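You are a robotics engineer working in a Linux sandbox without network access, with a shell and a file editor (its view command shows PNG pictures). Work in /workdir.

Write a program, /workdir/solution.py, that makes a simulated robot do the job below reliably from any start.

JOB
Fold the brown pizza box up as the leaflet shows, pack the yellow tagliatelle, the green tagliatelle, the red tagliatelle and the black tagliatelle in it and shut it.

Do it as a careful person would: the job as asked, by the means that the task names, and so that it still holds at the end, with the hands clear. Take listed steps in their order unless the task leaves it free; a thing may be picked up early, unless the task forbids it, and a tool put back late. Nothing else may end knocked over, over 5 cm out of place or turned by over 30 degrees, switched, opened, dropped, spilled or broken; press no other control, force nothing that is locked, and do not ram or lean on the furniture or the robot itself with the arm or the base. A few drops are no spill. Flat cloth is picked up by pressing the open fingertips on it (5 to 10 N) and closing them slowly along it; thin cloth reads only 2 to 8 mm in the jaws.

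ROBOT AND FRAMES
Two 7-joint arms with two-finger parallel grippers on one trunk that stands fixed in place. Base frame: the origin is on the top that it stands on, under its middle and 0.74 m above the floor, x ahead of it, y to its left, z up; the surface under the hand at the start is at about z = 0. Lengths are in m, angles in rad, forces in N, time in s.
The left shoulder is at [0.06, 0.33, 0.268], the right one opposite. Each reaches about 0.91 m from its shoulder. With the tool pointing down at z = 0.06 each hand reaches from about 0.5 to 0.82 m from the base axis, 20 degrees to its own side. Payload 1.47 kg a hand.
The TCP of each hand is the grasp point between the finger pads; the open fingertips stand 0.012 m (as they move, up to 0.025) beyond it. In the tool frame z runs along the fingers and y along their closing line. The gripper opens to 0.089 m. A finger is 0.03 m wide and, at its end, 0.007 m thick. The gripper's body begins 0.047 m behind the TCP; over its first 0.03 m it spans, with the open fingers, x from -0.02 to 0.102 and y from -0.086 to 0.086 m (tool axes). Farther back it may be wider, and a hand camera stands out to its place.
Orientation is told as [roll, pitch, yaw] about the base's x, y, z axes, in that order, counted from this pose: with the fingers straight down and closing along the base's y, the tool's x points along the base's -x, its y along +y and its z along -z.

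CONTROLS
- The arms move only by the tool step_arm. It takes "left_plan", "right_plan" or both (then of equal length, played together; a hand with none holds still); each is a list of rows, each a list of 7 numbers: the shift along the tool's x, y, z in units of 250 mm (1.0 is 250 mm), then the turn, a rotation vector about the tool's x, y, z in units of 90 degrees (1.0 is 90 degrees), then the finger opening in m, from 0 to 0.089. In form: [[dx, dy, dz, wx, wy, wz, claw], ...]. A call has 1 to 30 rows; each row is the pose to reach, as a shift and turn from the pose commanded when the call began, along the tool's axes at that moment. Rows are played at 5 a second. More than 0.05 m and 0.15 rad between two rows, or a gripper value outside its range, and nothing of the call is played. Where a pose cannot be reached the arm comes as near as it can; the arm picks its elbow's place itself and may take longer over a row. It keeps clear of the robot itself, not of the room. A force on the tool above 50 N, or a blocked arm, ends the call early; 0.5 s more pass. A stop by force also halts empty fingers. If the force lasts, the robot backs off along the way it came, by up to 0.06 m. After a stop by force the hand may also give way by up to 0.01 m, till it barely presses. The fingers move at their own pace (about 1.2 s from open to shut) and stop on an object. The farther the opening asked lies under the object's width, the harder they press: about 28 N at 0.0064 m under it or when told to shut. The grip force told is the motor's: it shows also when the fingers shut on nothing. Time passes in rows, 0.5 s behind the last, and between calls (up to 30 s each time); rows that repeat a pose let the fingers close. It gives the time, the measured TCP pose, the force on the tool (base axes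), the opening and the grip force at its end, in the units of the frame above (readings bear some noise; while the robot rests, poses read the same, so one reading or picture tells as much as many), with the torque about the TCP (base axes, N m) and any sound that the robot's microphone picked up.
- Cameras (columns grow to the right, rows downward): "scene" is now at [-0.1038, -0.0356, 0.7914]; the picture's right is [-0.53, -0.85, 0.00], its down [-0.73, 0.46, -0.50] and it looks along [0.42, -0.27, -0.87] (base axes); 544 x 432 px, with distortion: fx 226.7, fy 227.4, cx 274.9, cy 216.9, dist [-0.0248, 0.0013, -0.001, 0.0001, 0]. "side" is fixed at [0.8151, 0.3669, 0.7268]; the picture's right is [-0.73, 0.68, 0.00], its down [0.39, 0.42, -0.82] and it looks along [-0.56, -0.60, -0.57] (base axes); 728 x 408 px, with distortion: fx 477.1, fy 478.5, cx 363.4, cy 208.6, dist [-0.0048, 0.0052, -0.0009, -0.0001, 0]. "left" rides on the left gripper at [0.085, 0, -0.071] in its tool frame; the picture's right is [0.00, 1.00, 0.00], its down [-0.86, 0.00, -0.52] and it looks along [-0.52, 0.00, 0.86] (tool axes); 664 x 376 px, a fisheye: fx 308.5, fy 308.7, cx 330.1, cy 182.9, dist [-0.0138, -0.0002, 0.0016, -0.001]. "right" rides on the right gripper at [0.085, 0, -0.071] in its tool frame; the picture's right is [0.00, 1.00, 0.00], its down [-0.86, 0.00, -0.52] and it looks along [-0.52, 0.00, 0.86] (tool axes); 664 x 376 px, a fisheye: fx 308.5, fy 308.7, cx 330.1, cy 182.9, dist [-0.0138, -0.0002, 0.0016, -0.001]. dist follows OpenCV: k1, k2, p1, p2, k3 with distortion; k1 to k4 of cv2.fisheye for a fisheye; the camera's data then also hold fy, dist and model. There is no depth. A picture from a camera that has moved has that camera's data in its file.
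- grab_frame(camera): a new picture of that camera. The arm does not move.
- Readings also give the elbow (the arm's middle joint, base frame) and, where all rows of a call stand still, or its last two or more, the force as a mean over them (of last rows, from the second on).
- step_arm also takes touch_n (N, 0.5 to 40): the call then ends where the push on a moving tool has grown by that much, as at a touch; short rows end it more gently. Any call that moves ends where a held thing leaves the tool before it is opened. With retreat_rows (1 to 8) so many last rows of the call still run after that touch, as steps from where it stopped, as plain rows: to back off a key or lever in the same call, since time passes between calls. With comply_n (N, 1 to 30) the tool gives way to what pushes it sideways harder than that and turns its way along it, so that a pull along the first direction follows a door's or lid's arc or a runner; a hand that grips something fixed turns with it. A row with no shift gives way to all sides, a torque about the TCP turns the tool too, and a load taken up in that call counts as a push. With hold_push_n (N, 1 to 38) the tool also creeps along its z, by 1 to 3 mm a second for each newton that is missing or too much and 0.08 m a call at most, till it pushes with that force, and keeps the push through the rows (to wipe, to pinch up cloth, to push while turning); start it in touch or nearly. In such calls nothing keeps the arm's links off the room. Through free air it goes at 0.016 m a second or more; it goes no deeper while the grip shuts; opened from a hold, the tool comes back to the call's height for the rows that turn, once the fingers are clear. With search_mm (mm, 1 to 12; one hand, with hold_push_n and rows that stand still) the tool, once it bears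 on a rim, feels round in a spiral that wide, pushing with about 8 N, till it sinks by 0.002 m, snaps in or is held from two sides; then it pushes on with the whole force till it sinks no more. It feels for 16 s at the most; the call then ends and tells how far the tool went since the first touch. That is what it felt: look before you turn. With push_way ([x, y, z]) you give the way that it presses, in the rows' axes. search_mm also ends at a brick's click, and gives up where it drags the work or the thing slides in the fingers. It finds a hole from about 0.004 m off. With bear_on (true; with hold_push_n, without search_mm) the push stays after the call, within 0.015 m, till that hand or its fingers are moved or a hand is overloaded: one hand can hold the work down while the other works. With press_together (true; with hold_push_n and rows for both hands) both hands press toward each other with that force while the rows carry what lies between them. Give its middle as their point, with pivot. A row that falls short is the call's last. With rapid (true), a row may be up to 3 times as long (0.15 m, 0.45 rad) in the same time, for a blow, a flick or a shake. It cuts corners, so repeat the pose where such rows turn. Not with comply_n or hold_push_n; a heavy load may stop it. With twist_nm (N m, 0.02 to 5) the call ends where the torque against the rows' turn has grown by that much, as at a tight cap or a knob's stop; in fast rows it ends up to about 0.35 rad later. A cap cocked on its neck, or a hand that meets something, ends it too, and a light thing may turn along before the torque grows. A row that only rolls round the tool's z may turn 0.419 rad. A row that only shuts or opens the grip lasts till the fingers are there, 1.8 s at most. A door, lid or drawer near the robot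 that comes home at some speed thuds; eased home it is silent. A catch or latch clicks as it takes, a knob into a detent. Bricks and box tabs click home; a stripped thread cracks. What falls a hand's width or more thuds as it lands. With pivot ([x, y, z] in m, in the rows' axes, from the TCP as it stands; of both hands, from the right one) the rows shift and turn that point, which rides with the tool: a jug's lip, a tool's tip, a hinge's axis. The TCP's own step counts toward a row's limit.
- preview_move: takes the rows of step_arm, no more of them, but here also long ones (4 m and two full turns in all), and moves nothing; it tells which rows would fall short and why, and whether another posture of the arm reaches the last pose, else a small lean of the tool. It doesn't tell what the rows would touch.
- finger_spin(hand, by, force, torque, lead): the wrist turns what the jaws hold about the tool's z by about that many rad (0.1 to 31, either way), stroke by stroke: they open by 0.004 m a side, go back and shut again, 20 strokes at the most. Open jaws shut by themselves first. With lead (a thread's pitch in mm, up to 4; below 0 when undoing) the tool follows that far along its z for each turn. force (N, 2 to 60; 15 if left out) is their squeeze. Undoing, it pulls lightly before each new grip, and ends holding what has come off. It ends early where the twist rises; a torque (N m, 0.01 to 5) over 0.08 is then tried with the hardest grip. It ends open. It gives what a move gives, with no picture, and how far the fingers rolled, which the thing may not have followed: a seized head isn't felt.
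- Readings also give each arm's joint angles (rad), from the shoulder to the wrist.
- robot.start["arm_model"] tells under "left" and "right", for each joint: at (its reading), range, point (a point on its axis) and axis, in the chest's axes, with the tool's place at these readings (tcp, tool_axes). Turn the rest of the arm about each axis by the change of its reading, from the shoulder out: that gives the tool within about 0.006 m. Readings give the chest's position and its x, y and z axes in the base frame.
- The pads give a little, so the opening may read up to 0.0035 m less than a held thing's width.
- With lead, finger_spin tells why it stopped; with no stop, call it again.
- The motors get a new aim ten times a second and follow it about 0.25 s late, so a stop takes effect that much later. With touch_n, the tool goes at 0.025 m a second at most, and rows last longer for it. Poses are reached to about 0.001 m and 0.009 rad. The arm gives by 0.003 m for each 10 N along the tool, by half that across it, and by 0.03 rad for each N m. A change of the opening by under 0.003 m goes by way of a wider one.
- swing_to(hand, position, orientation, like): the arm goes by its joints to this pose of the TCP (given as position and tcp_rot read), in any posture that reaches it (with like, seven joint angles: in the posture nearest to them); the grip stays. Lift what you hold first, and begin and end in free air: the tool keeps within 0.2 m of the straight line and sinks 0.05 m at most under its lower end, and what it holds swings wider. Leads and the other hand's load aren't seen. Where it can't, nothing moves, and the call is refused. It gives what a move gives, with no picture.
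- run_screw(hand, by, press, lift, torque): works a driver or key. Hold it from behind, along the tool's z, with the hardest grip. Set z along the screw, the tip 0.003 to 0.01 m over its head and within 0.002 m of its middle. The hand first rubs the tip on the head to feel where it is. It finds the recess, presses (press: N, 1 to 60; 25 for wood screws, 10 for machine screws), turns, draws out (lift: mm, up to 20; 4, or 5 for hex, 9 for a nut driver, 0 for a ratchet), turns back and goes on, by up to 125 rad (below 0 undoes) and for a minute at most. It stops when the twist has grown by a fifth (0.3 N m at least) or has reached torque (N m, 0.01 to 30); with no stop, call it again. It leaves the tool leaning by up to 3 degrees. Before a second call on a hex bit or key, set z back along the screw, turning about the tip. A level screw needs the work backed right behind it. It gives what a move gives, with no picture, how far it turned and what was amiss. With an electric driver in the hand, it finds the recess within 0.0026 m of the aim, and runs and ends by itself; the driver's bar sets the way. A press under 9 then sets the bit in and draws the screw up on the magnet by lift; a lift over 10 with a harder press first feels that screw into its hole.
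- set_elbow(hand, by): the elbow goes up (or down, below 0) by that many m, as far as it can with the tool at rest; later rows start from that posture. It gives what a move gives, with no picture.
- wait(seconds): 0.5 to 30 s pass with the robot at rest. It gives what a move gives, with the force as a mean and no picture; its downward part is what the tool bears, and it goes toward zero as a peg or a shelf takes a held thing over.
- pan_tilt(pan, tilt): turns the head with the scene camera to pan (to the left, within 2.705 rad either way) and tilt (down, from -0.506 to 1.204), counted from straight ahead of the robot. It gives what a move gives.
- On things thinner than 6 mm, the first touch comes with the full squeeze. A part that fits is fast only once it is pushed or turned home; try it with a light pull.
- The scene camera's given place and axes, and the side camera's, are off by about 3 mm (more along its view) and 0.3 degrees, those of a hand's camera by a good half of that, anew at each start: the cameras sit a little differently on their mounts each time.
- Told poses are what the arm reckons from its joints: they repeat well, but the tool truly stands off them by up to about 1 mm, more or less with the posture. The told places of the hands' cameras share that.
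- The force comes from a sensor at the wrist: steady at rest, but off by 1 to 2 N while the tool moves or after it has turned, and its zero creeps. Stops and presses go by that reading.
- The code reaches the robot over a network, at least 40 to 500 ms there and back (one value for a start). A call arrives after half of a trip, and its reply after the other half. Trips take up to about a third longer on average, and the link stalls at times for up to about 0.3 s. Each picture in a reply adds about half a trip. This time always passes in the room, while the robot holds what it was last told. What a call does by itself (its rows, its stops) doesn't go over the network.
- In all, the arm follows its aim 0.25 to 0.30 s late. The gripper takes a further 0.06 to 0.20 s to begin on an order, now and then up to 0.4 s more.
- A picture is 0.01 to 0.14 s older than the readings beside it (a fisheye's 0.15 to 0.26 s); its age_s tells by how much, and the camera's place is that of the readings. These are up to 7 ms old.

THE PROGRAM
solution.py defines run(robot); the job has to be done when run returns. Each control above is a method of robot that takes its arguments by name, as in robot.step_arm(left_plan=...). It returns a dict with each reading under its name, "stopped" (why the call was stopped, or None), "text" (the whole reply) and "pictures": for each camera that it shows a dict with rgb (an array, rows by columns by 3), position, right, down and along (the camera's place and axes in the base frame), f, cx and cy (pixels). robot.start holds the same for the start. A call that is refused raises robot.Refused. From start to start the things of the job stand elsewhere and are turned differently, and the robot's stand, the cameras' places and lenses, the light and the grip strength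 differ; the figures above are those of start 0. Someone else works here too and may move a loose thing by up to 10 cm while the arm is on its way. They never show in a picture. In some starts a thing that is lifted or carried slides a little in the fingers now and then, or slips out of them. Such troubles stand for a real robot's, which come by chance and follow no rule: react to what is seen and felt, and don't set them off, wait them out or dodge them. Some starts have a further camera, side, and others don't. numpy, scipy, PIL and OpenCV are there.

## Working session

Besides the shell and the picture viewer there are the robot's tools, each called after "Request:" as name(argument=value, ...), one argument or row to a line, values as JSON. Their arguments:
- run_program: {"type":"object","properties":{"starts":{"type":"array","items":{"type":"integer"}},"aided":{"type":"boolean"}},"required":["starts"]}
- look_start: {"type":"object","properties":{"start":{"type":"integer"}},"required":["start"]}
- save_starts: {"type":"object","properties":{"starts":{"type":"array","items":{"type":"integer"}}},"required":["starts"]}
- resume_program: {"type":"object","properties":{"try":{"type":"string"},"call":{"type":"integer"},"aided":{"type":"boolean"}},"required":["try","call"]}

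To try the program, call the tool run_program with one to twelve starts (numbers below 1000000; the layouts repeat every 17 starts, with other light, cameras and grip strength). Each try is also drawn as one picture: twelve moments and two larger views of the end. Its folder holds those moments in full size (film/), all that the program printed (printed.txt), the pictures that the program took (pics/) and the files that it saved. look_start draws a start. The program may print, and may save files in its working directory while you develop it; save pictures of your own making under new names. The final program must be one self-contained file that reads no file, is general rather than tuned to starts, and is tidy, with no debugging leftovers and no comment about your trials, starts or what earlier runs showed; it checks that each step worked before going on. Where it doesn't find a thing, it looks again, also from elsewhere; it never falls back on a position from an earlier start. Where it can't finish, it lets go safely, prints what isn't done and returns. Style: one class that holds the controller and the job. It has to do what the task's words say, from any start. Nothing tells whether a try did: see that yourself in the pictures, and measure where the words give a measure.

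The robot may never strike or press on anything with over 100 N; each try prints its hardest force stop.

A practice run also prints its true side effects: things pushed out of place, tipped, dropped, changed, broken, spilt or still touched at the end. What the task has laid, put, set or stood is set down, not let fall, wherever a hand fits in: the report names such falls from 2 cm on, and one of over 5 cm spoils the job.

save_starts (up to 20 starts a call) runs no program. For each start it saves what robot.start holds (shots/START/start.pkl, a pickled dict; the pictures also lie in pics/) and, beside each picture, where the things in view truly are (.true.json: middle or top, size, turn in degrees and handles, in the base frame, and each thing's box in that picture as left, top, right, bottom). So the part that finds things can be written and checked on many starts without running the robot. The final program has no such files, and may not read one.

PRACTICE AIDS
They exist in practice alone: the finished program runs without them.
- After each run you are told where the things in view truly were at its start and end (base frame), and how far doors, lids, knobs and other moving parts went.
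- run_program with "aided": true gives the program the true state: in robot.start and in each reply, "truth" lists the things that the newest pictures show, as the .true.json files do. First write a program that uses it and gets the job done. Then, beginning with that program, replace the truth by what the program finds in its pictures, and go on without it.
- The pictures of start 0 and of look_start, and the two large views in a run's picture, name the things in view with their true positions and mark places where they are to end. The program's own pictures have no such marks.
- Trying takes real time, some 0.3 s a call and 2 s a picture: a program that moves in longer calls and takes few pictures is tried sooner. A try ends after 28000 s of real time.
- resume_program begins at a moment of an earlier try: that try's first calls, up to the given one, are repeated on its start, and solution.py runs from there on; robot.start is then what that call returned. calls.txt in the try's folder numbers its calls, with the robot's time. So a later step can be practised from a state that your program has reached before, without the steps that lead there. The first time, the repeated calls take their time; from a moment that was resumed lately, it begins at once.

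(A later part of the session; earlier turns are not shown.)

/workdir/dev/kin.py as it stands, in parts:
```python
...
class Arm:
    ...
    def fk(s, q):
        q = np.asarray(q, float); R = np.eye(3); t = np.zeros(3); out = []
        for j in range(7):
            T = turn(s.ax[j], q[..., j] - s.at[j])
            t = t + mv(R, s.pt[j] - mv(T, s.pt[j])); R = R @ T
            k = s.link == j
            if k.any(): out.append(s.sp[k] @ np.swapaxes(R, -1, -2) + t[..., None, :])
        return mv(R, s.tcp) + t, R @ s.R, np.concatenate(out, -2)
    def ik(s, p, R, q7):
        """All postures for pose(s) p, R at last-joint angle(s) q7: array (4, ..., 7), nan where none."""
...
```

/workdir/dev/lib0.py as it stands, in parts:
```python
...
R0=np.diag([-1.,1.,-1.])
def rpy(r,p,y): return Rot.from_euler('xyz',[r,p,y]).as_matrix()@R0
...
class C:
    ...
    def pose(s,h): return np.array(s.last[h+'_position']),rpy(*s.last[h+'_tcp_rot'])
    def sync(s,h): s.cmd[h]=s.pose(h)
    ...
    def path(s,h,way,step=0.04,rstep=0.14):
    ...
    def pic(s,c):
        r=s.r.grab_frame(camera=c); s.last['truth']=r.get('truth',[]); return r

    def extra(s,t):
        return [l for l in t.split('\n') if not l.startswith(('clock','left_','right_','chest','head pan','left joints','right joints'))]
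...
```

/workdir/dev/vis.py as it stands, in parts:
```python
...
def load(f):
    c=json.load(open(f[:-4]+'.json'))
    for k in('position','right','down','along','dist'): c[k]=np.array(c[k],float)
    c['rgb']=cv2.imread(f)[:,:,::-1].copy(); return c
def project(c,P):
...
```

```bash
cd /workdir; cat > dev/e6.py <<'E'
def torpy(R): return Rot.from_matrix(R@R0).as_euler('xyz').tolist()
def run(robot):
    np.set_printoptions(linewidth=160,suppress=True,precision=3)
    c=C(robot); A={h:Arm(robot.start,h) for h in('left','right')}; log=[]
    def swing(h,p,R,like):
        Q=A[h].ik(np.array(p),R,np.linspace(-3,3,121)).reshape(-1,7); Q=Q[np.all((Q>A[h].lim[:,0])&(Q<A[h].lim[:,1]),-1)]
        q=Q[np.argmin(((Q-like)**2).sum(1))]; t=c.last['clock']; q0=np.array(c.last[h+'_joint angles'])
        try: c.last=robot.swing_to(hand=h,position=list(p),orientation=torpy(R),like=q.tolist())
        except robot.Refused as e: print('REFUSED',e); return
        c.sync(h); print('swing',h,'dt %.1f'%(c.last['clock']-t),'maxdq %.2f'%abs(q-q0).max(),'want',q,'got',np.array(c.last[h+'_joint angles']),'perr',(c.pose(h)[0]-p)*1000,c.extra(c.last['text']))
    def go(h,p,R):
        q0=c.last[h+'_joint angles']; p0,R0_=c.cmd[h]; t=c.last['clock']; c.go(h,(p,R)); log.append((h,q0,p0,R0_,np.array(p),R,c.last[h+'_joint angles']))
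        print('go',h,p,'dt %.1f'%(c.last['clock']-t),np.array(c.last[h+'_joint angles']))
    swing('left',[0.33,0.1,0.2],rpy(0,0,0),[0.7,0,0,2,0,1,-2.4])
    swing('right',[0.28,-0.2,0.15],rpy(0,0,1.57),[0.5,0,0,2.7,0,0.6,2.2])
    go('right',[0.28,-0.2,0.05],rpy(0,0,1.57))
    go('right',[0.18,-0.12,0.05],rpy(0,0,1.57))
    go('right',[0.28,-0.05,0.05],rpy(0,0,1.57))
    go('right',[0.28,-0.05,0.05],rpy(0,0,0.5))
    go('right',[0.25,-0.15,0.15],rpy(0,0,0.5))
    swing('right',[0.25,-0.15,0.15],rpy(0,0,1.57),[0.7,0.3,0,2.3,3.0,-0.5,-0.9])
    c.pic('scene')
    go('right',[0.2,-0.2,0.05],rpy(0,0,1.57))
    c.pic('scene')
    go('right',[0.17,-0.25,0.05],rpy(0,0,1.57))
    c.pic('scene')
    go('right',[0.12,-0.12,0.05],rpy(0,0,1.57))
    go('right',[0.25,-0.05,0.05],rpy(0,0,1.57))
    go('right',[0.25,-0.05,0.15],rpy(0,0,1.57))
    swing('right',[0.25,-0.2,0.2],rpy(0,0,1.57),[0.5,0,0,2.7,0,0.6,2.2])
    go('left',[0.25,0.1,0.1],rpy(0,0,0))
    go('left',[0.15,0.05,0.05],rpy(0,0,-0.5))
    go('left',[0.15,-0.05,0.05],rpy(0,0,-0.5))
    go('left',[0.25,0.05,0.05],rpy(0,0,1.0))
    pickle.dump(log,open('log.pkl','wb'))
E
cat dev/lib0.py dev/kin.py dev/e6.py > solution.py
```

```text
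(no output)
```

Request:
run_program(
  starts=[11],
  aided=true,
)

```text
start 11: the program ran to its end; ended at 38 s after 21 calls; force stops 0; side effects: none; picture: runs/011_start11/film.png
truly, at the start (base frame, m): brown pizza box middle [0.186, -0.144, 0.002], turned -5.0 degrees; yellow tagliatelle middle [0.438, -0.37, 0.014], turned 73.0 degrees; brown pizza box inside top [0.187, -0.142, 0.003], turned -5.0 degrees; green tagliatelle middle [0.507, -0.524, 0.014], turned 41.0 degrees; red tagliatelle middle [0.183, -0.459, 0.026], turned -167.0 degrees; black tagliatelle middle [0.217, -0.54, 0.026], turned -127.0 degrees; leaflet middle [0.467, -0.085, 0.133], turned -88.0 degrees; brown pizza box right back ear middle [0.315, -0.032, 0.002], turned to 0.0 degrees (shut 90.0, open 0.0); brown pizza box right lid wing middle [0.316, 0.09, 0.002], turned to 0.0 degrees (shut 90.0, open 0.0); brown pizza box right side middle [0.304, -0.154, 0.002], turned to 0.0 degrees (shut 90.0, open 0.0); brown pizza box back wall middle [0.198, -0.021, 0.002], turned to -0.0 degrees (shut 90.0, open 0.0); brown pizza box lid middle [0.209, 0.097, 0.002], turned to 0.0 degrees (shut 90.0, open 0.0); pasta board middle [0.154, -0.519, 0.006], turned -67.0 degrees; brown pizza box right front ear middle [0.293, -0.276, 0.002], turned to -0.0 degrees (shut 90.0, open 0.0); brown pizza box lid flap middle [0.219, 0.21, 0.002], turned to 0.0 degrees (shut 90.0, open 0.0)
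truly, at the end (base frame, m): brown pizza box middle [0.186, -0.144, 0.002], turned -5.0 degrees; yellow tagliatelle middle [0.438, -0.37, 0.014], turned 73.0 degrees; brown pizza box inside top [0.187, -0.142, 0.003], turned -5.0 degrees; green tagliatelle middle [0.507, -0.524, 0.014], turned 41.0 degrees; red tagliatelle middle [0.183, -0.459, 0.026], turned -167.0 degrees; black tagliatelle middle [0.217, -0.54, 0.026], turned -127.0 degrees; brown pizza box lid middle [0.209, 0.097, 0.002], turned to 0.0 degrees (shut 90.0, open 0.0); brown pizza box right lid wing middle [0.316, 0.09, 0.002], turned to 0.0 degrees (shut 90.0, open 0.0); brown pizza box back wall middle [0.198, -0.021, 0.002], turned to -0.0 degrees (shut 90.0, open 0.0); brown pizza box right back ear middle [0.315, -0.032, 0.002], turned to 0.0 degrees (shut 90.0, open 0.0); brown pizza box left lid wing middle [0.102, 0.11, 0.002], turned to 0.0 degrees (shut 90.0, open 0.0); brown pizza box lid flap middle [0.219, 0.21, 0.002], turned to 0.0 degrees (shut 90.0, open 0.0); brown pizza box left back ear middle [0.08, -0.011, 0.002], turned to 0.0 degrees (shut 90.0, open 0.0); brown pizza box right side middle [0.304, -0.154, 0.002], turned to 0.0 degrees (shut 90.0, open 0.0); brown pizza box right front ear middle [0.293, -0.276, 0.002], turned to -0.0 degrees (shut 90.0, open 0.0); brown pizza box front wall middle [0.175, -0.266, 0.002], turned to -0.0 degrees (shut 90.0, open 0.0)
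truly, parts that move: brown pizza box right back ear turns from 90 (shut) to 0 (open) degrees: 0 at the start, 0 to 0 on the way, 0 at the end; brown pizza box right lid wing turns from 90 (shut) to 0 (open) degrees: 0 at the start, 0 to 0 on the way, 0 at the end; brown pizza box right side turns from 90 (shut) to 0 (open) degrees: 0 at the start, 0 to 0 on the way, 0 at the end; brown pizza box back wall turns from 90 (shut) to 0 (open) degrees: -0 at the start, -0 to -0 on the way, -0 at the end; brown pizza box lid turns from 90 (shut) to 0 (open) degrees: 0 at the start, 0 to 0 on the way, 0 at the end; brown pizza box right front ear turns from 90 (shut) to 0 (open) degrees: -0 at the start, -0 to -0 on the way, -0 at the end; brown pizza box lid flap turns from 90 (shut) to 0 (open) degrees: 0 at the start, 0 to 0 on the way, 0 at the end; brown pizza box left lid wing turns from 90 (shut) to 0 (open) degrees: 0 at the start, 0 to 0 on the way, 0 at the end
swing left dt 1.7 maxdq 0.74 want [ 0.663 -0.358  0.04   2.482  0.016  1.018 -2.45 ] got [ 0.66  -0.36   0.045  2.484  0.017  1.016 -2.447] perr [-0.4 -0.3 -0.1] []
swing right dt 3.0 maxdq 2.02 want [ 0.526 -0.692  0.009  2.865  0.007  0.968  2.1  ] got [ 0.508 -0.695  0.035  2.869  0.021  0.965  2.093] perr [-0.9  0.5 -0.6] []
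go right [0.28, -0.2, 0.05] dt 1.3 [ 0.49  -0.354  0.051  2.993  0.045  0.508  2.07 ]
go right [0.18, -0.12, 0.05] dt 1.4 [ 0.801 -0.433  0.333  3.037  0.276  0.532  2.438]
go right [0.28, -0.05, 0.05] dt 1.4 [ 0.581 -0.012  0.318  2.653  0.021  0.503  2.454]
go right [0.28, -0.05, 0.05] dt 4.0 [-0.62  -0.826  1.583  2.562  1.115  0.963  2.752]
go right [0.25, -0.15, 0.15] dt 1.5 [-0.227 -1.065  0.918  2.786  0.815  1.299  2.704]
swing right dt 4.8 maxdq 3.40 want [ 1.509 -0.106 -0.702  2.371  3.051 -0.854 -0.7  ] got [ 1.34  -0.093 -0.548  2.37   3.075 -0.853 -0.737] perr [ 0.4 -0.1 -0.3] []
go right [0.2, -0.2, 0.05] dt 1.7 [ 1.316 -0.059 -0.539  2.707  3.075 -0.489 -0.735]
go right [0.17, -0.25, 0.05] dt 1.1 [ 1.328 -0.288 -0.541  2.908  2.838 -0.503 -0.497]
go right [0.12, -0.12, 0.05] dt 2.5 [ 3.032 -0.328 -1.517  2.662  2.525 -0.593  0.48 ]
go right [0.25, -0.05, 0.05] dt 1.4 [ 3.063 -1.038 -1.676  2.307  1.929 -1.148  0.55 ]
go right [0.25, -0.05, 0.15] dt 1.2 [ 2.969 -0.965 -1.429  2.206  2.143 -1.323  0.433]
swing right dt 4.0 maxdq 2.54 want [ 0.569 -0.886  0.028  2.814  0.023  1.214  2.15 ] got [ 0.531 -0.89   0.063  2.817  0.049  1.211  2.128] perr [ 0.2 -0.4 -0.7] []
go left [0.25, 0.1, 0.1] dt 1.5 [ 0.745 -0.372  0.148  2.813  0.079  0.698 -2.318]
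go left [0.15, 0.05, 0.05] dt 1.4 [ 1.    -0.215  0.291  2.866  0.124  0.489 -2.466]
go left [0.15, -0.05, 0.05] dt 1.2 [ 0.984  0.093  0.347  2.532 -0.065  0.529 -2.253]
go left [0.25, 0.05, 0.05] dt 2.8 [ 0.782 -0.066  0.195  2.721  0.042  0.485 -1.201]
```

View /workdir/runs/011_start11/film.png

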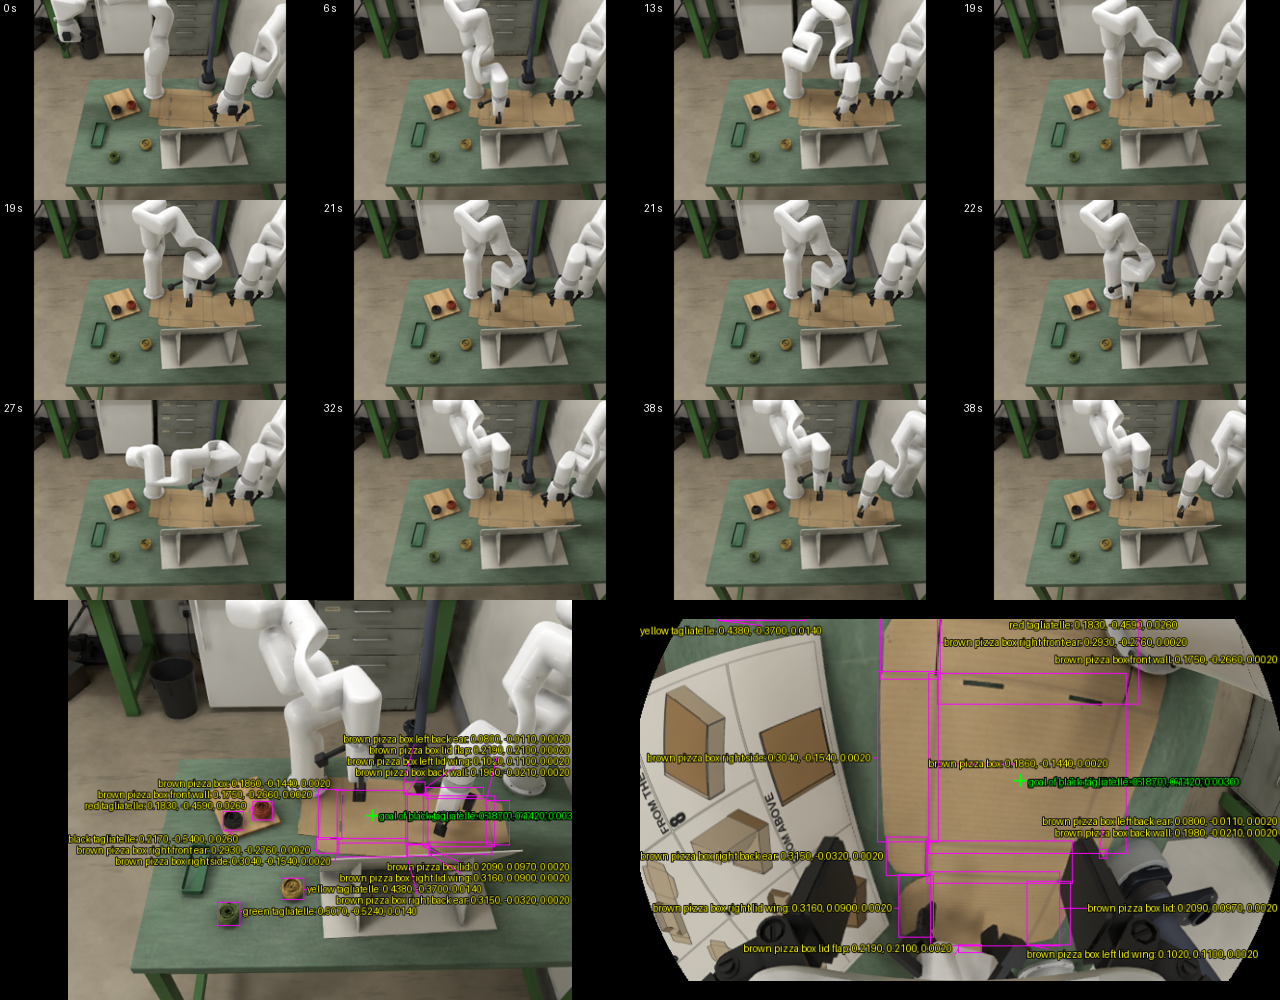

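```bash
cd /workdir; python - <<'E'
import numpy as np,pickle,time
np.set_printoptions(linewidth=160,suppress=True,precision=3)
exec(open('/workdir/dev/lib0.py').read()); exec(open('/workdir/dev/kin.py').read())
st=pickle.load(open('/workdir/shots/11/start.pkl','rb'))
log=pickle.load(open('runs/011_start11/log.pkl','rb'))
def jac(A,q):
    p,R,_=A.fk(q); J=np.zeros((6,7))
    for j in range(7):
        d=np.array(q,float); d[j]+=1e-5; p2,R2,_=A.fk(d); J[:3,j]=(p2-p)/1e-5; J[3:,j]=Rot.from_matrix(R2@R.T).as_rotvec()/1e-5
    return p,R,J
for h,q0,p0,Ra,p1,Rb,q1 in log:
    A=Arm(st,h); q=np.array(q0); rv=Rot.from_matrix(Ra.T@Rb).as_rotvec()
    for t in np.linspace(0,1,20):
        for _ in range(2):
            p,R,J=jac(A,q); e=np.r_[p0+(p1-p0)*t-p,Rot.from_matrix(Ra@Rot.from_rotvec(rv*t).as_matrix()@R.T).as_rotvec()]
            q=q+np.linalg.pinv(J)@e
    print(h,'pred',q,'got',np.array(q1))
E
```

```text
right pred [ 0.506 -0.352  0.036  2.997  0.026  0.496  2.088] got [ 0.49  -0.354  0.051  2.993  0.045  0.508  2.07 ]
right pred [ 0.815 -0.425  0.32   3.037  0.262  0.526  2.451] got [ 0.801 -0.433  0.333  3.037  0.276  0.532  2.438]
right pred [ 0.596 -0.011  0.31   2.658  0.007  0.494  2.471] got [ 0.581 -0.012  0.318  2.653  0.021  0.503  2.454]
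right pred [ 0.575 -0.011  0.332  2.658  0.008  0.494  3.541] got [-0.62  -0.826  1.583  2.562  1.115  0.963  2.752]
right pred [-0.229 -1.067  0.928  2.782  0.814  1.301  2.708] got [-0.227 -1.065  0.918  2.786  0.815  1.299  2.704]
right pred [ 1.334 -0.058 -0.558  2.704  3.077 -0.488 -0.736] got [ 1.316 -0.059 -0.539  2.707  3.075 -0.489 -0.735]
right pred [ 1.227 -0.265 -0.463  2.9    2.892 -0.492 -0.571] got [ 1.328 -0.288 -0.541  2.908  2.838 -0.503 -0.497]
right pred [ 1.581  0.031 -0.296  2.608  3.161 -0.504 -0.301] got [ 3.032 -0.328 -1.517  2.662  2.525 -0.593  0.48 ]
right pred [ 3.198 -0.657 -1.938  2.25   2.269 -0.839  0.277] got [ 3.063 -1.038 -1.676  2.307  1.929 -1.148  0.55 ]
right pred [ 2.973 -0.983 -1.427  2.207  2.131 -1.335  0.444] got [ 2.969 -0.965 -1.429  2.206  2.143 -1.323  0.433]
left pred [ 0.743 -0.372  0.15   2.814  0.085  0.698 -2.324] got [ 0.745 -0.372  0.148  2.813  0.079  0.698 -2.318]
left pred [ 0.996 -0.212  0.295  2.867  0.133  0.481 -2.475] got [ 1.    -0.215  0.291  2.866  0.124  0.489 -2.466]
left pred [ 0.995  0.089  0.336  2.537 -0.059  0.521 -2.26 ] got [ 0.984  0.093  0.347  2.532 -0.065  0.529 -2.253]
left pred [ 0.807 -0.064  0.171  2.719  0.023  0.485 -1.184] got [ 0.782 -0.066  0.195  2.721  0.042  0.485 -1.201]
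```

```bash
cd /workdir; cat > dev/e7.py <<'E'
def run(robot):
    import time
    t=time.time(); robot.wait(seconds=20); print('wait',time.time()-t, time.strftime('%H:%M:%S'))
    t=time.time(); robot.grab_frame(camera='left'); print('pic',time.time()-t)
    t=time.time(); robot.grab_frame(camera='scene'); print('pic',time.time()-t)
    t=time.time(); a=np.random.rand(300,300)
    for i in range(200): b=np.sin(a)@a
    print('cpu',time.time()-t)
E
cat dev/lib0.py dev/e7.py > solution.py; python -c "
import numpy as np,time
t=time.time(); a=np.random.rand(300,300)
for i in range(200): b=np.sin(a)@a
print('cpu',time.time()-t)"
```

```text
cpu 0.38879823684692383
```

Request:
run_program(
  starts=[0,3,6,14],
  aided=true,
)

```text
start 0: the program ran to its end; ended at 21 s after 3 calls; force stops 0; side effects: none; picture: runs/012_start0/film.png
truly, at the start (base frame, m): brown pizza box middle [0.136, -0.154, 0.002], turned -1.0 degrees; yellow tagliatelle middle [0.506, -0.5, 0.014], turned 104.0 degrees; brown pizza box inside top [0.136, -0.152, 0.003], turned -1.0 degrees; green tagliatelle middle [0.556, -0.629, 0.014], turned -16.0 degrees; red tagliatelle middle [0.14, -0.465, 0.026], turned -160.0 degrees; black tagliatelle middle [0.184, -0.542, 0.026], turned -120.0 degrees; leaflet middle [0.41, -0.126, 0.133], turned -91.0 degrees; brown pizza box right back ear middle [0.255, -0.033, 0.002], turned to 0.0 degrees (shut 90.0, open 0.0); brown pizza box right side middle [0.254, -0.155, 0.002], turned to 0.0 degrees (shut 90.0, open 0.0); brown pizza box right lid wing middle [0.247, 0.089, 0.002], turned to 0.0 degrees (shut 90.0, open 0.0); pasta board middle [0.118, -0.528, 0.006], turned -60.0 degrees; brown pizza box right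 front ear middle [0.253, -0.278, 0.002], turned to -0.0 degrees (shut 90.0, open 0.0); brown pizza box back wall middle [0.137, -0.031, 0.002], turned to -0.0 degrees (shut 90.0, open 0.0); brown pizza box lid middle [0.139, 0.087, 0.002], turned to 0.0 degrees (shut 90.0, open 0.0)
truly, at the end (base frame, m): brown pizza box middle [0.136, -0.154, 0.002], turned -1.0 degrees; yellow tagliatelle middle [0.506, -0.5, 0.014], turned 104.0 degrees; brown pizza box inside top [0.136, -0.152, 0.003], turned -1.0 degrees; green tagliatelle middle [0.556, -0.629, 0.014], turned -16.0 degrees; red tagliatelle middle [0.14, -0.465, 0.026], turned -160.0 degrees; black tagliatelle middle [0.184, -0.542, 0.026], turned -120.0 degrees; leaflet middle [0.41, -0.126, 0.133], turned -91.0 degrees; brown pizza box right back ear middle [0.255, -0.033, 0.002], turned to 0.0 degrees (shut 90.0, open 0.0); brown pizza box right side middle [0.254, -0.155, 0.002], turned to 0.0 degrees (shut 90.0, open 0.0); brown pizza box right lid wing middle [0.247, 0.089, 0.002], turned to 0.0 degrees (shut 90.0, open 0.0); pasta board middle [0.118, -0.528, 0.006], turned -60.0 degrees; brown pizza box right front ear middle [0.253, -0.278, 0.002], turned to -0.0 degrees (shut 90.0, open 0.0); brown pizza box back wall middle [0.137, -0.031, 0.002], turned to -0.0 degrees (shut 90.0, open 0.0); brown pizza box lid middle [0.139, 0.087, 0.002], turned to 0.0 degrees (shut 90.0, open 0.0)
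truly, parts that move: brown pizza box right back ear turns from 90 (shut) to 0 (open) degrees: 0 at the start, 0 to 0 on the way, 0 at the end; brown pizza box right side turns from 90 (shut) to 0 (open) degrees: 0 at the start, 0 to 0 on the way, 0 at the end; brown pizza box right lid wing turns from 90 (shut) to 0 (open) degrees: 0 at the start, 0 to 0 on the way, 0 at the end; brown pizza box right front ear turns from 90 (shut) to 0 (open) degrees: -0 at the start, -0 to -0 on the way, -0 at the end; brown pizza box back wall turns from 90 (shut) to 0 (open) degrees: -0 at the start, -0 to -0 on the way, -0 at the end; brown pizza box lid turns from 90 (shut) to 0 (open) degrees: 0 at the start, 0 to 0 on the way, 0 at the end
wait 11.413667678833008 05:30:24
pic 2.371567487716675
pic 1.06783127784729
cpu 0.4659738540649414

start 3: the program ran to its end; ended at 21 s after 3 calls; force stops 0; side effects: none; picture: runs/012_start3/film.png
truly, at the start (base frame, m): brown pizza box middle [0.144, -0.146, 0.002], turned 56.0 degrees; yellow tagliatelle middle [0.549, -0.116, 0.014], turned 118.0 degrees; brown pizza box inside top [0.143, -0.145, 0.003], turned 56.0 degrees; green tagliatelle middle [0.713, -0.255, 0.014], turned 66.0 degrees; red tagliatelle middle [0.337, -0.374, 0.026], turned -170.0 degrees; black tagliatelle middle [0.366, -0.457, 0.026], turned -130.0 degrees; leaflet middle [0.289, 0.082, 0.133], turned -42.0 degrees; brown pizza box right front ear middle [0.312, -0.118, 0.002], turned to -0.0 degrees (shut 90.0, open 0.0); pasta board middle [0.304, -0.432, 0.006], turned -70.0 degrees; brown pizza box right side middle [0.211, -0.049, 0.002], turned to 0.0 degrees (shut 90.0, open 0.0); brown pizza box wall top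 middle [0.271, -0.233, 0.002], turned to -0.0 degrees (shut 90.0, open 0.0); brown pizza box inner wall middle [0.295, -0.249, 0.002], turned to -0.0 degrees (shut 90.0, open 0.0); brown pizza box front wall middle [0.246, -0.216, 0.002], turned to -0.0 degrees (shut 90.0, open 0.0); crumb tray middle [0.559, -0.318, 0.01], turned 42.0 degrees; brown pizza box right back ear middle [0.11, 0.02, 0.002], turned to 0.0 degrees (shut 90.0, open 0.0)
truly, at the end (base frame, m): brown pizza box middle [0.144, -0.146, 0.002], turned 56.0 degrees; yellow tagliatelle middle [0.549, -0.116, 0.014], turned 118.0 degrees; brown pizza box inside top [0.143, -0.145, 0.003], turned 56.0 degrees; green tagliatelle middle [0.713, -0.255, 0.014], turned 66.0 degrees; red tagliatelle middle [0.337, -0.374, 0.026], turned -170.0 degrees; black tagliatelle middle [0.366, -0.457, 0.026], turned -130.0 degrees; leaflet middle [0.289, 0.082, 0.133], turned -42.0 degrees; brown pizza box right front ear middle [0.312, -0.118, 0.002], turned to -0.0 degrees (shut 90.0, open 0.0); pasta board middle [0.304, -0.432, 0.006], turned -70.0 degrees; brown pizza box right side middle [0.211, -0.049, 0.002], turned to 0.0 degrees (shut 90.0, open 0.0); brown pizza box wall top middle [0.271, -0.233, 0.002], turned to -0.0 degrees (shut 90.0, open 0.0); brown pizza box inner wall middle [0.295, -0.249, 0.002], turned to -0.0 degrees (shut 90.0, open 0.0); brown pizza box front wall middle [0.246, -0.216, 0.002], turned to -0.0 degrees (shut 90.0, open 0.0); crumb tray middle [0.559, -0.318, 0.01], turned 42.0 degrees; brown pizza box right back ear middle [0.11, 0.02, 0.002], turned to 0.0 degrees (shut 90.0, open 0.0)
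truly, parts that move: brown pizza box right front ear turns from 90 (shut) to 0 (open) degrees: -0 at the start, -0 to -0 on the way, -0 at the end; brown pizza box right side turns from 90 (shut) to 0 (open) degrees: 0 at the start, 0 to 0 on the way, 0 at the end; brown pizza box wall top turns from 90 (shut) to 0 (open) degrees: -0 at the start, -0 to -0 on the way, -0 at the end; brown pizza box inner wall turns from 90 (shut) to 0 (open) degrees: -0 at the start, -0 to -0 on the way, -0 at the end; brown pizza box front wall turns from 90 (shut) to 0 (open) degrees: -0 at the start, -0 to -0 on the way, -0 at the end; brown pizza box right back ear turns from 90 (shut) to 0 (open) degrees: 0 at the start, 0 to 0 on the way, 0 at the end
wait 14.184500217437744 05:30:22
pic 2.2912445068359375
pic 0.8585622310638428
cpu 0.40981435775756836

start 6: the program ran to its end; ended at 22 s after 3 calls; force stops 0; side effects: none; picture: runs/012_start6/film.png
truly, at the start (base frame, m): brown pizza box middle [0.188, 0.134, 0.002], turned 9.0 degrees; yellow tagliatelle middle [0.432, -0.129, 0.014], turned 86.0 degrees; brown pizza box inside top [0.188, 0.135, 0.003], turned 9.0 degrees; green tagliatelle middle [0.567, -0.309, 0.014], turned 40.0 degrees; red tagliatelle middle [0.222, -0.136, 0.026], turned 169.0 degrees; black tagliatelle middle [0.221, -0.224, 0.026], turned -151.0 degrees; leaflet middle [0.489, 0.166, 0.133], turned -82.0 degrees; brown pizza box right front ear middle [0.324, 0.032, 0.002], turned to -0.0 degrees (shut 90.0, open 0.0); crumb tray middle [0.37, -0.32, 0.01], turned -3.0 degrees; brown pizza box right side middle [0.304, 0.153, 0.002], turned to 0.0 degrees (shut 90.0, open 0.0); brown pizza box front wall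 middle [0.208, 0.012, 0.002], turned to -0.0 degrees (shut 90.0, open 0.0); brown pizza box wall top middle [0.213, -0.018, 0.002], turned to -0.0 degrees (shut 90.0, open 0.0); brown pizza box inner wall middle [0.218, -0.047, 0.002], turned to -0.0 degrees (shut 90.0, open 0.0); brown pizza box right back ear middle [0.284, 0.274, 0.002], turned to 0.0 degrees (shut 90.0, open 0.0); brown pizza box back wall middle [0.168, 0.255, 0.002], turned to -0.0 degrees (shut 90.0, open 0.0); brown pizza box left front ear middle [0.091, -0.007, 0.002], turned to -0.0 degrees (shut 90.0, open 0.0)
truly, at the end (base frame, m): brown pizza box middle [0.188, 0.134, 0.002], turned 9.0 degrees; yellow tagliatelle middle [0.432, -0.129, 0.014], turned 86.0 degrees; brown pizza box inside top [0.188, 0.135, 0.003], turned 9.0 degrees; green tagliatelle middle [0.567, -0.309, 0.014], turned 40.0 degrees; red tagliatelle middle [0.222, -0.136, 0.026], turned 169.0 degrees; black tagliatelle middle [0.221, -0.224, 0.026], turned -151.0 degrees; leaflet middle [0.489, 0.166, 0.133], turned -82.0 degrees; brown pizza box right front ear middle [0.324, 0.032, 0.002], turned to -0.0 degrees (shut 90.0, open 0.0); crumb tray middle [0.37, -0.32, 0.01], turned -3.0 degrees; brown pizza box right side middle [0.304, 0.153, 0.002], turned to 0.0 degrees (shut 90.0, open 0.0); brown pizza box front wall middle [0.208, 0.012, 0.002], turned to -0.0 degrees (shut 90.0, open 0.0); brown pizza box wall top middle [0.213, -0.018, 0.002], turned to -0.0 degrees (shut 90.0, open 0.0); brown pizza box inner wall middle [0.218, -0.047, 0.002], turned to -0.0 degrees (shut 90.0, open 0.0); brown pizza box right back ear middle [0.284, 0.274, 0.002], turned to 0.0 degrees (shut 90.0, open 0.0); brown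 pizza box back wall middle [0.168, 0.255, 0.002], turned to -0.0 degrees (shut 90.0, open 0.0); brown pizza box left front ear middle [0.091, -0.007, 0.002], turned to -0.0 degrees (shut 90.0, open 0.0)
truly, parts that move: brown pizza box right front ear turns from 90 (shut) to 0 (open) degrees: -0 at the start, -0 to -0 on the way, -0 at the end; brown pizza box right side turns from 90 (shut) to 0 (open) degrees: 0 at the start, 0 to 0 on the way, 0 at the end; brown pizza box front wall turns from 90 (shut) to 0 (open) degrees: -0 at the start, -0 to -0 on the way, -0 at the end; brown pizza box wall top turns from 90 (shut) to 0 (open) degrees: -0 at the start, -0 to -0 on the way, -0 at the end; brown pizza box inner wall turns from 90 (shut) to 0 (open) degrees: -0 at the start, -0 to -0 on the way, -0 at the end; brown pizza box right back ear turns from 90 (shut) to 0 (open) degrees: 0 at the start, 0 to 0 on the way, 0 at the end; brown pizza box back wall turns from 90 (shut) to 0 (open) degrees: -0 at the start, -0 to -0 on the way, -0 at the end; brown pizza box left front ear turns from 90 (shut) to 0 (open) degrees: -0 at the start, -0 to -0 on the way, -0 at the end
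wait 14.157310247421265 05:30:25
pic 2.5275256633758545
pic 1.1897683143615723
cpu 0.3929107189178467

start 14: the program ran to its end; ended at 21 s after 3 calls; force stops 0; side effects: none; picture: runs/012_start14/film.png
truly, at the start (base frame, m): brown pizza box middle [0.061, 0.166, 0.002], turned -6.0 degrees; yellow tagliatelle middle [0.545, -0.12, 0.014], turned 92.0 degrees; brown pizza box inside top [0.061, 0.168, 0.003], turned -6.0 degrees; green tagliatelle middle [0.536, -0.273, 0.014], turned 26.0 degrees; red tagliatelle middle [0.191, -0.137, 0.026], turned 173.0 degrees; black tagliatelle middle [0.196, -0.225, 0.026], turned -147.0 degrees; leaflet middle [0.48, 0.202, 0.133], turned -88.0 degrees; crumb tray middle [0.37, -0.32, 0.01], turned -3.0 degrees; brown pizza box right front ear middle [0.166, 0.032, 0.002], turned to -0.0 degrees (shut 90.0, open 0.0); brown pizza box right side middle [0.179, 0.154, 0.002], turned to 0.0 degrees (shut 90.0, open 0.0); pasta board middle [0.144, -0.183, 0.006], turned -87.0 degrees; brown pizza box right back ear middle [0.19, 0.276, 0.002], turned to 0.0 degrees (shut 90.0, open 0.0)
truly, at the end (base frame, m): brown pizza box middle [0.061, 0.166, 0.002], turned -6.0 degrees; yellow tagliatelle middle [0.545, -0.12, 0.014], turned 92.0 degrees; brown pizza box inside top [0.061, 0.168, 0.003], turned -6.0 degrees; green tagliatelle middle [0.536, -0.273, 0.014], turned 26.0 degrees; red tagliatelle middle [0.191, -0.137, 0.026], turned 173.0 degrees; black tagliatelle middle [0.196, -0.225, 0.026], turned -147.0 degrees; leaflet middle [0.48, 0.202, 0.133], turned -88.0 degrees; crumb tray middle [0.37, -0.32, 0.01], turned -3.0 degrees; brown pizza box right front ear middle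 [0.166, 0.032, 0.002], turned to -0.0 degrees (shut 90.0, open 0.0); brown pizza box right side middle [0.179, 0.154, 0.002], turned to 0.0 degrees (shut 90.0, open 0.0); pasta board middle [0.144, -0.183, 0.006], turned -87.0 degrees; brown pizza box right back ear middle [0.19, 0.276, 0.002], turned to 0.0 degrees (shut 90.0, open 0.0)
truly, parts that move: brown pizza box right front ear turns from 90 (shut) to 0 (open) degrees: -0 at the start, -0 to -0 on the way, -0 at the end; brown pizza box right side turns from 90 (shut) to 0 (open) degrees: 0 at the start, 0 to 0 on the way, 0 at the end; brown pizza box right back ear turns from 90 (shut) to 0 (open) degrees: 0 at the start, 0 to 0 on the way, 0 at the end
wait 17.39060664176941 05:30:28
pic 2.749014139175415
pic 1.2305347919464111
cpu 0.38984227180480957
```

```bash
cd /workdir; cat > dev/ov.py <<'E'
import sys; sys.path.insert(0,'/workdir/dev')
from vis import *
def line(im,c,a,b,col,s):
    P=np.linspace(a,b,30); u,v,ok=project(c,P)
    for i in range(29):
        if ok[i] and ok[i+1]: cv2.line(im,(int(u[i]*s+s/2),int(v[i]*s+s/2)),(int(u[i+1]*s+s/2),int(v[i+1]*s+s/2)),col,1)
def ray(c,u,v):
    x=(u-c['cx'])/c['f']; y=(v-c['cy'])/c['fy']
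    if c['model']=='fisheye':
        r=np.hypot(x,y); t=r; k=c['dist']
        for _ in range(5): t=r/(1+t*t*(k[0]+t*t*(k[1]+t*t*(k[2]+t*t*k[3]))))
        d=np.array([x/r*np.sin(t),y/r*np.sin(t),np.cos(t)])
    else:
        p=cv2.undistortPoints(np.array([[[u,v]]],float),np.array([[c['f'],0,c['cx']],[0,c['fy'],c['cy']],[0,0,1]]),c['dist'])[0,0]; d=np.r_[p,1]; d/=np.linalg.norm(d)
    return d[0]*c['right']+d[1]*c['down']+d[2]*c['along']
def tri(obs):
    A=np.zeros((3,3));b=np.zeros(3)
    for c,u,v in obs:
        d=ray(c,u,v); M=np.eye(3)-np.outer(d,d); A+=M; b+=M@c['position']
    return np.linalg.solve(A,b)
E
python - <<'E'
import sys; sys.path.insert(0,'/workdir/dev')
from ov import *
ims=[]
for f,n in(('runs/002_start0/pics/000_side.png',0),('runs/002_start0/pics/000_scene.png',0),('shots/3/pics/000_scene.png',3),('shots/11/pics/000_scene.png',11)):
    c=load(f); s=2; im=cv2.resize(c['rgb'][:,:,::-1],None,fx=s,fy=s,interpolation=cv2.INTER_CUBIC)
    L=[t for t in json.load(open('shots/%d/pics/000_scene.true.json'%n))['things'] if t['name']=='leaflet'][0]
    a=np.radians(L['yaw']); e=np.array([np.cos(a),np.sin(a),0]); b=np.array([-np.sin(a),np.cos(a),0]); o=np.array([*L['centre'][:2],0]); z=np.array([0,0,1.])
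    P=lambda i,j,k:o+e*i+b*j+z*k
    for sg in(-0.21,0.21):
        line(im,c,P(sg,-0.0965,0),P(sg,0.0965,0.265),(0,0,255),s); line(im,c,P(sg,-0.0965,0),P(sg,0.0965,0),(255,0,0),s)
    line(im,c,P(-0.21,0.0965,0.265),P(0.21,0.0965,0.265),(0,0,255),s);line(im,c,P(-0.21,-0.0965,0),P(0.21,-0.0965,0),(0,0,255),s)
    line(im,c,[0,0,0],[0,0,0.1],(0,255,255),s); line(im,c,[0,0,0.1],[-0.1,0,0.79],(0,255,255),s); line(im,c,[0,0,0.075],[0.08,0,0.075],(0,255,0),s)
    ims.append(im)
H=max(i.shape[0] for i in ims);W=max(i.shape[1] for i in ims)
ims=[cv2.copyMakeBorder(i,0,H-i.shape[0],0,W-i.shape[1],0) for i in ims]
cv2.imwrite('pics/m.png',cv2.resize(np.vstack([np.hstack(ims[:2]),np.hstack(ims[2:])]),None,fx=0.68,fy=0.68,interpolation=cv2.INTER_AREA))
E
```

```text
(no output)
```

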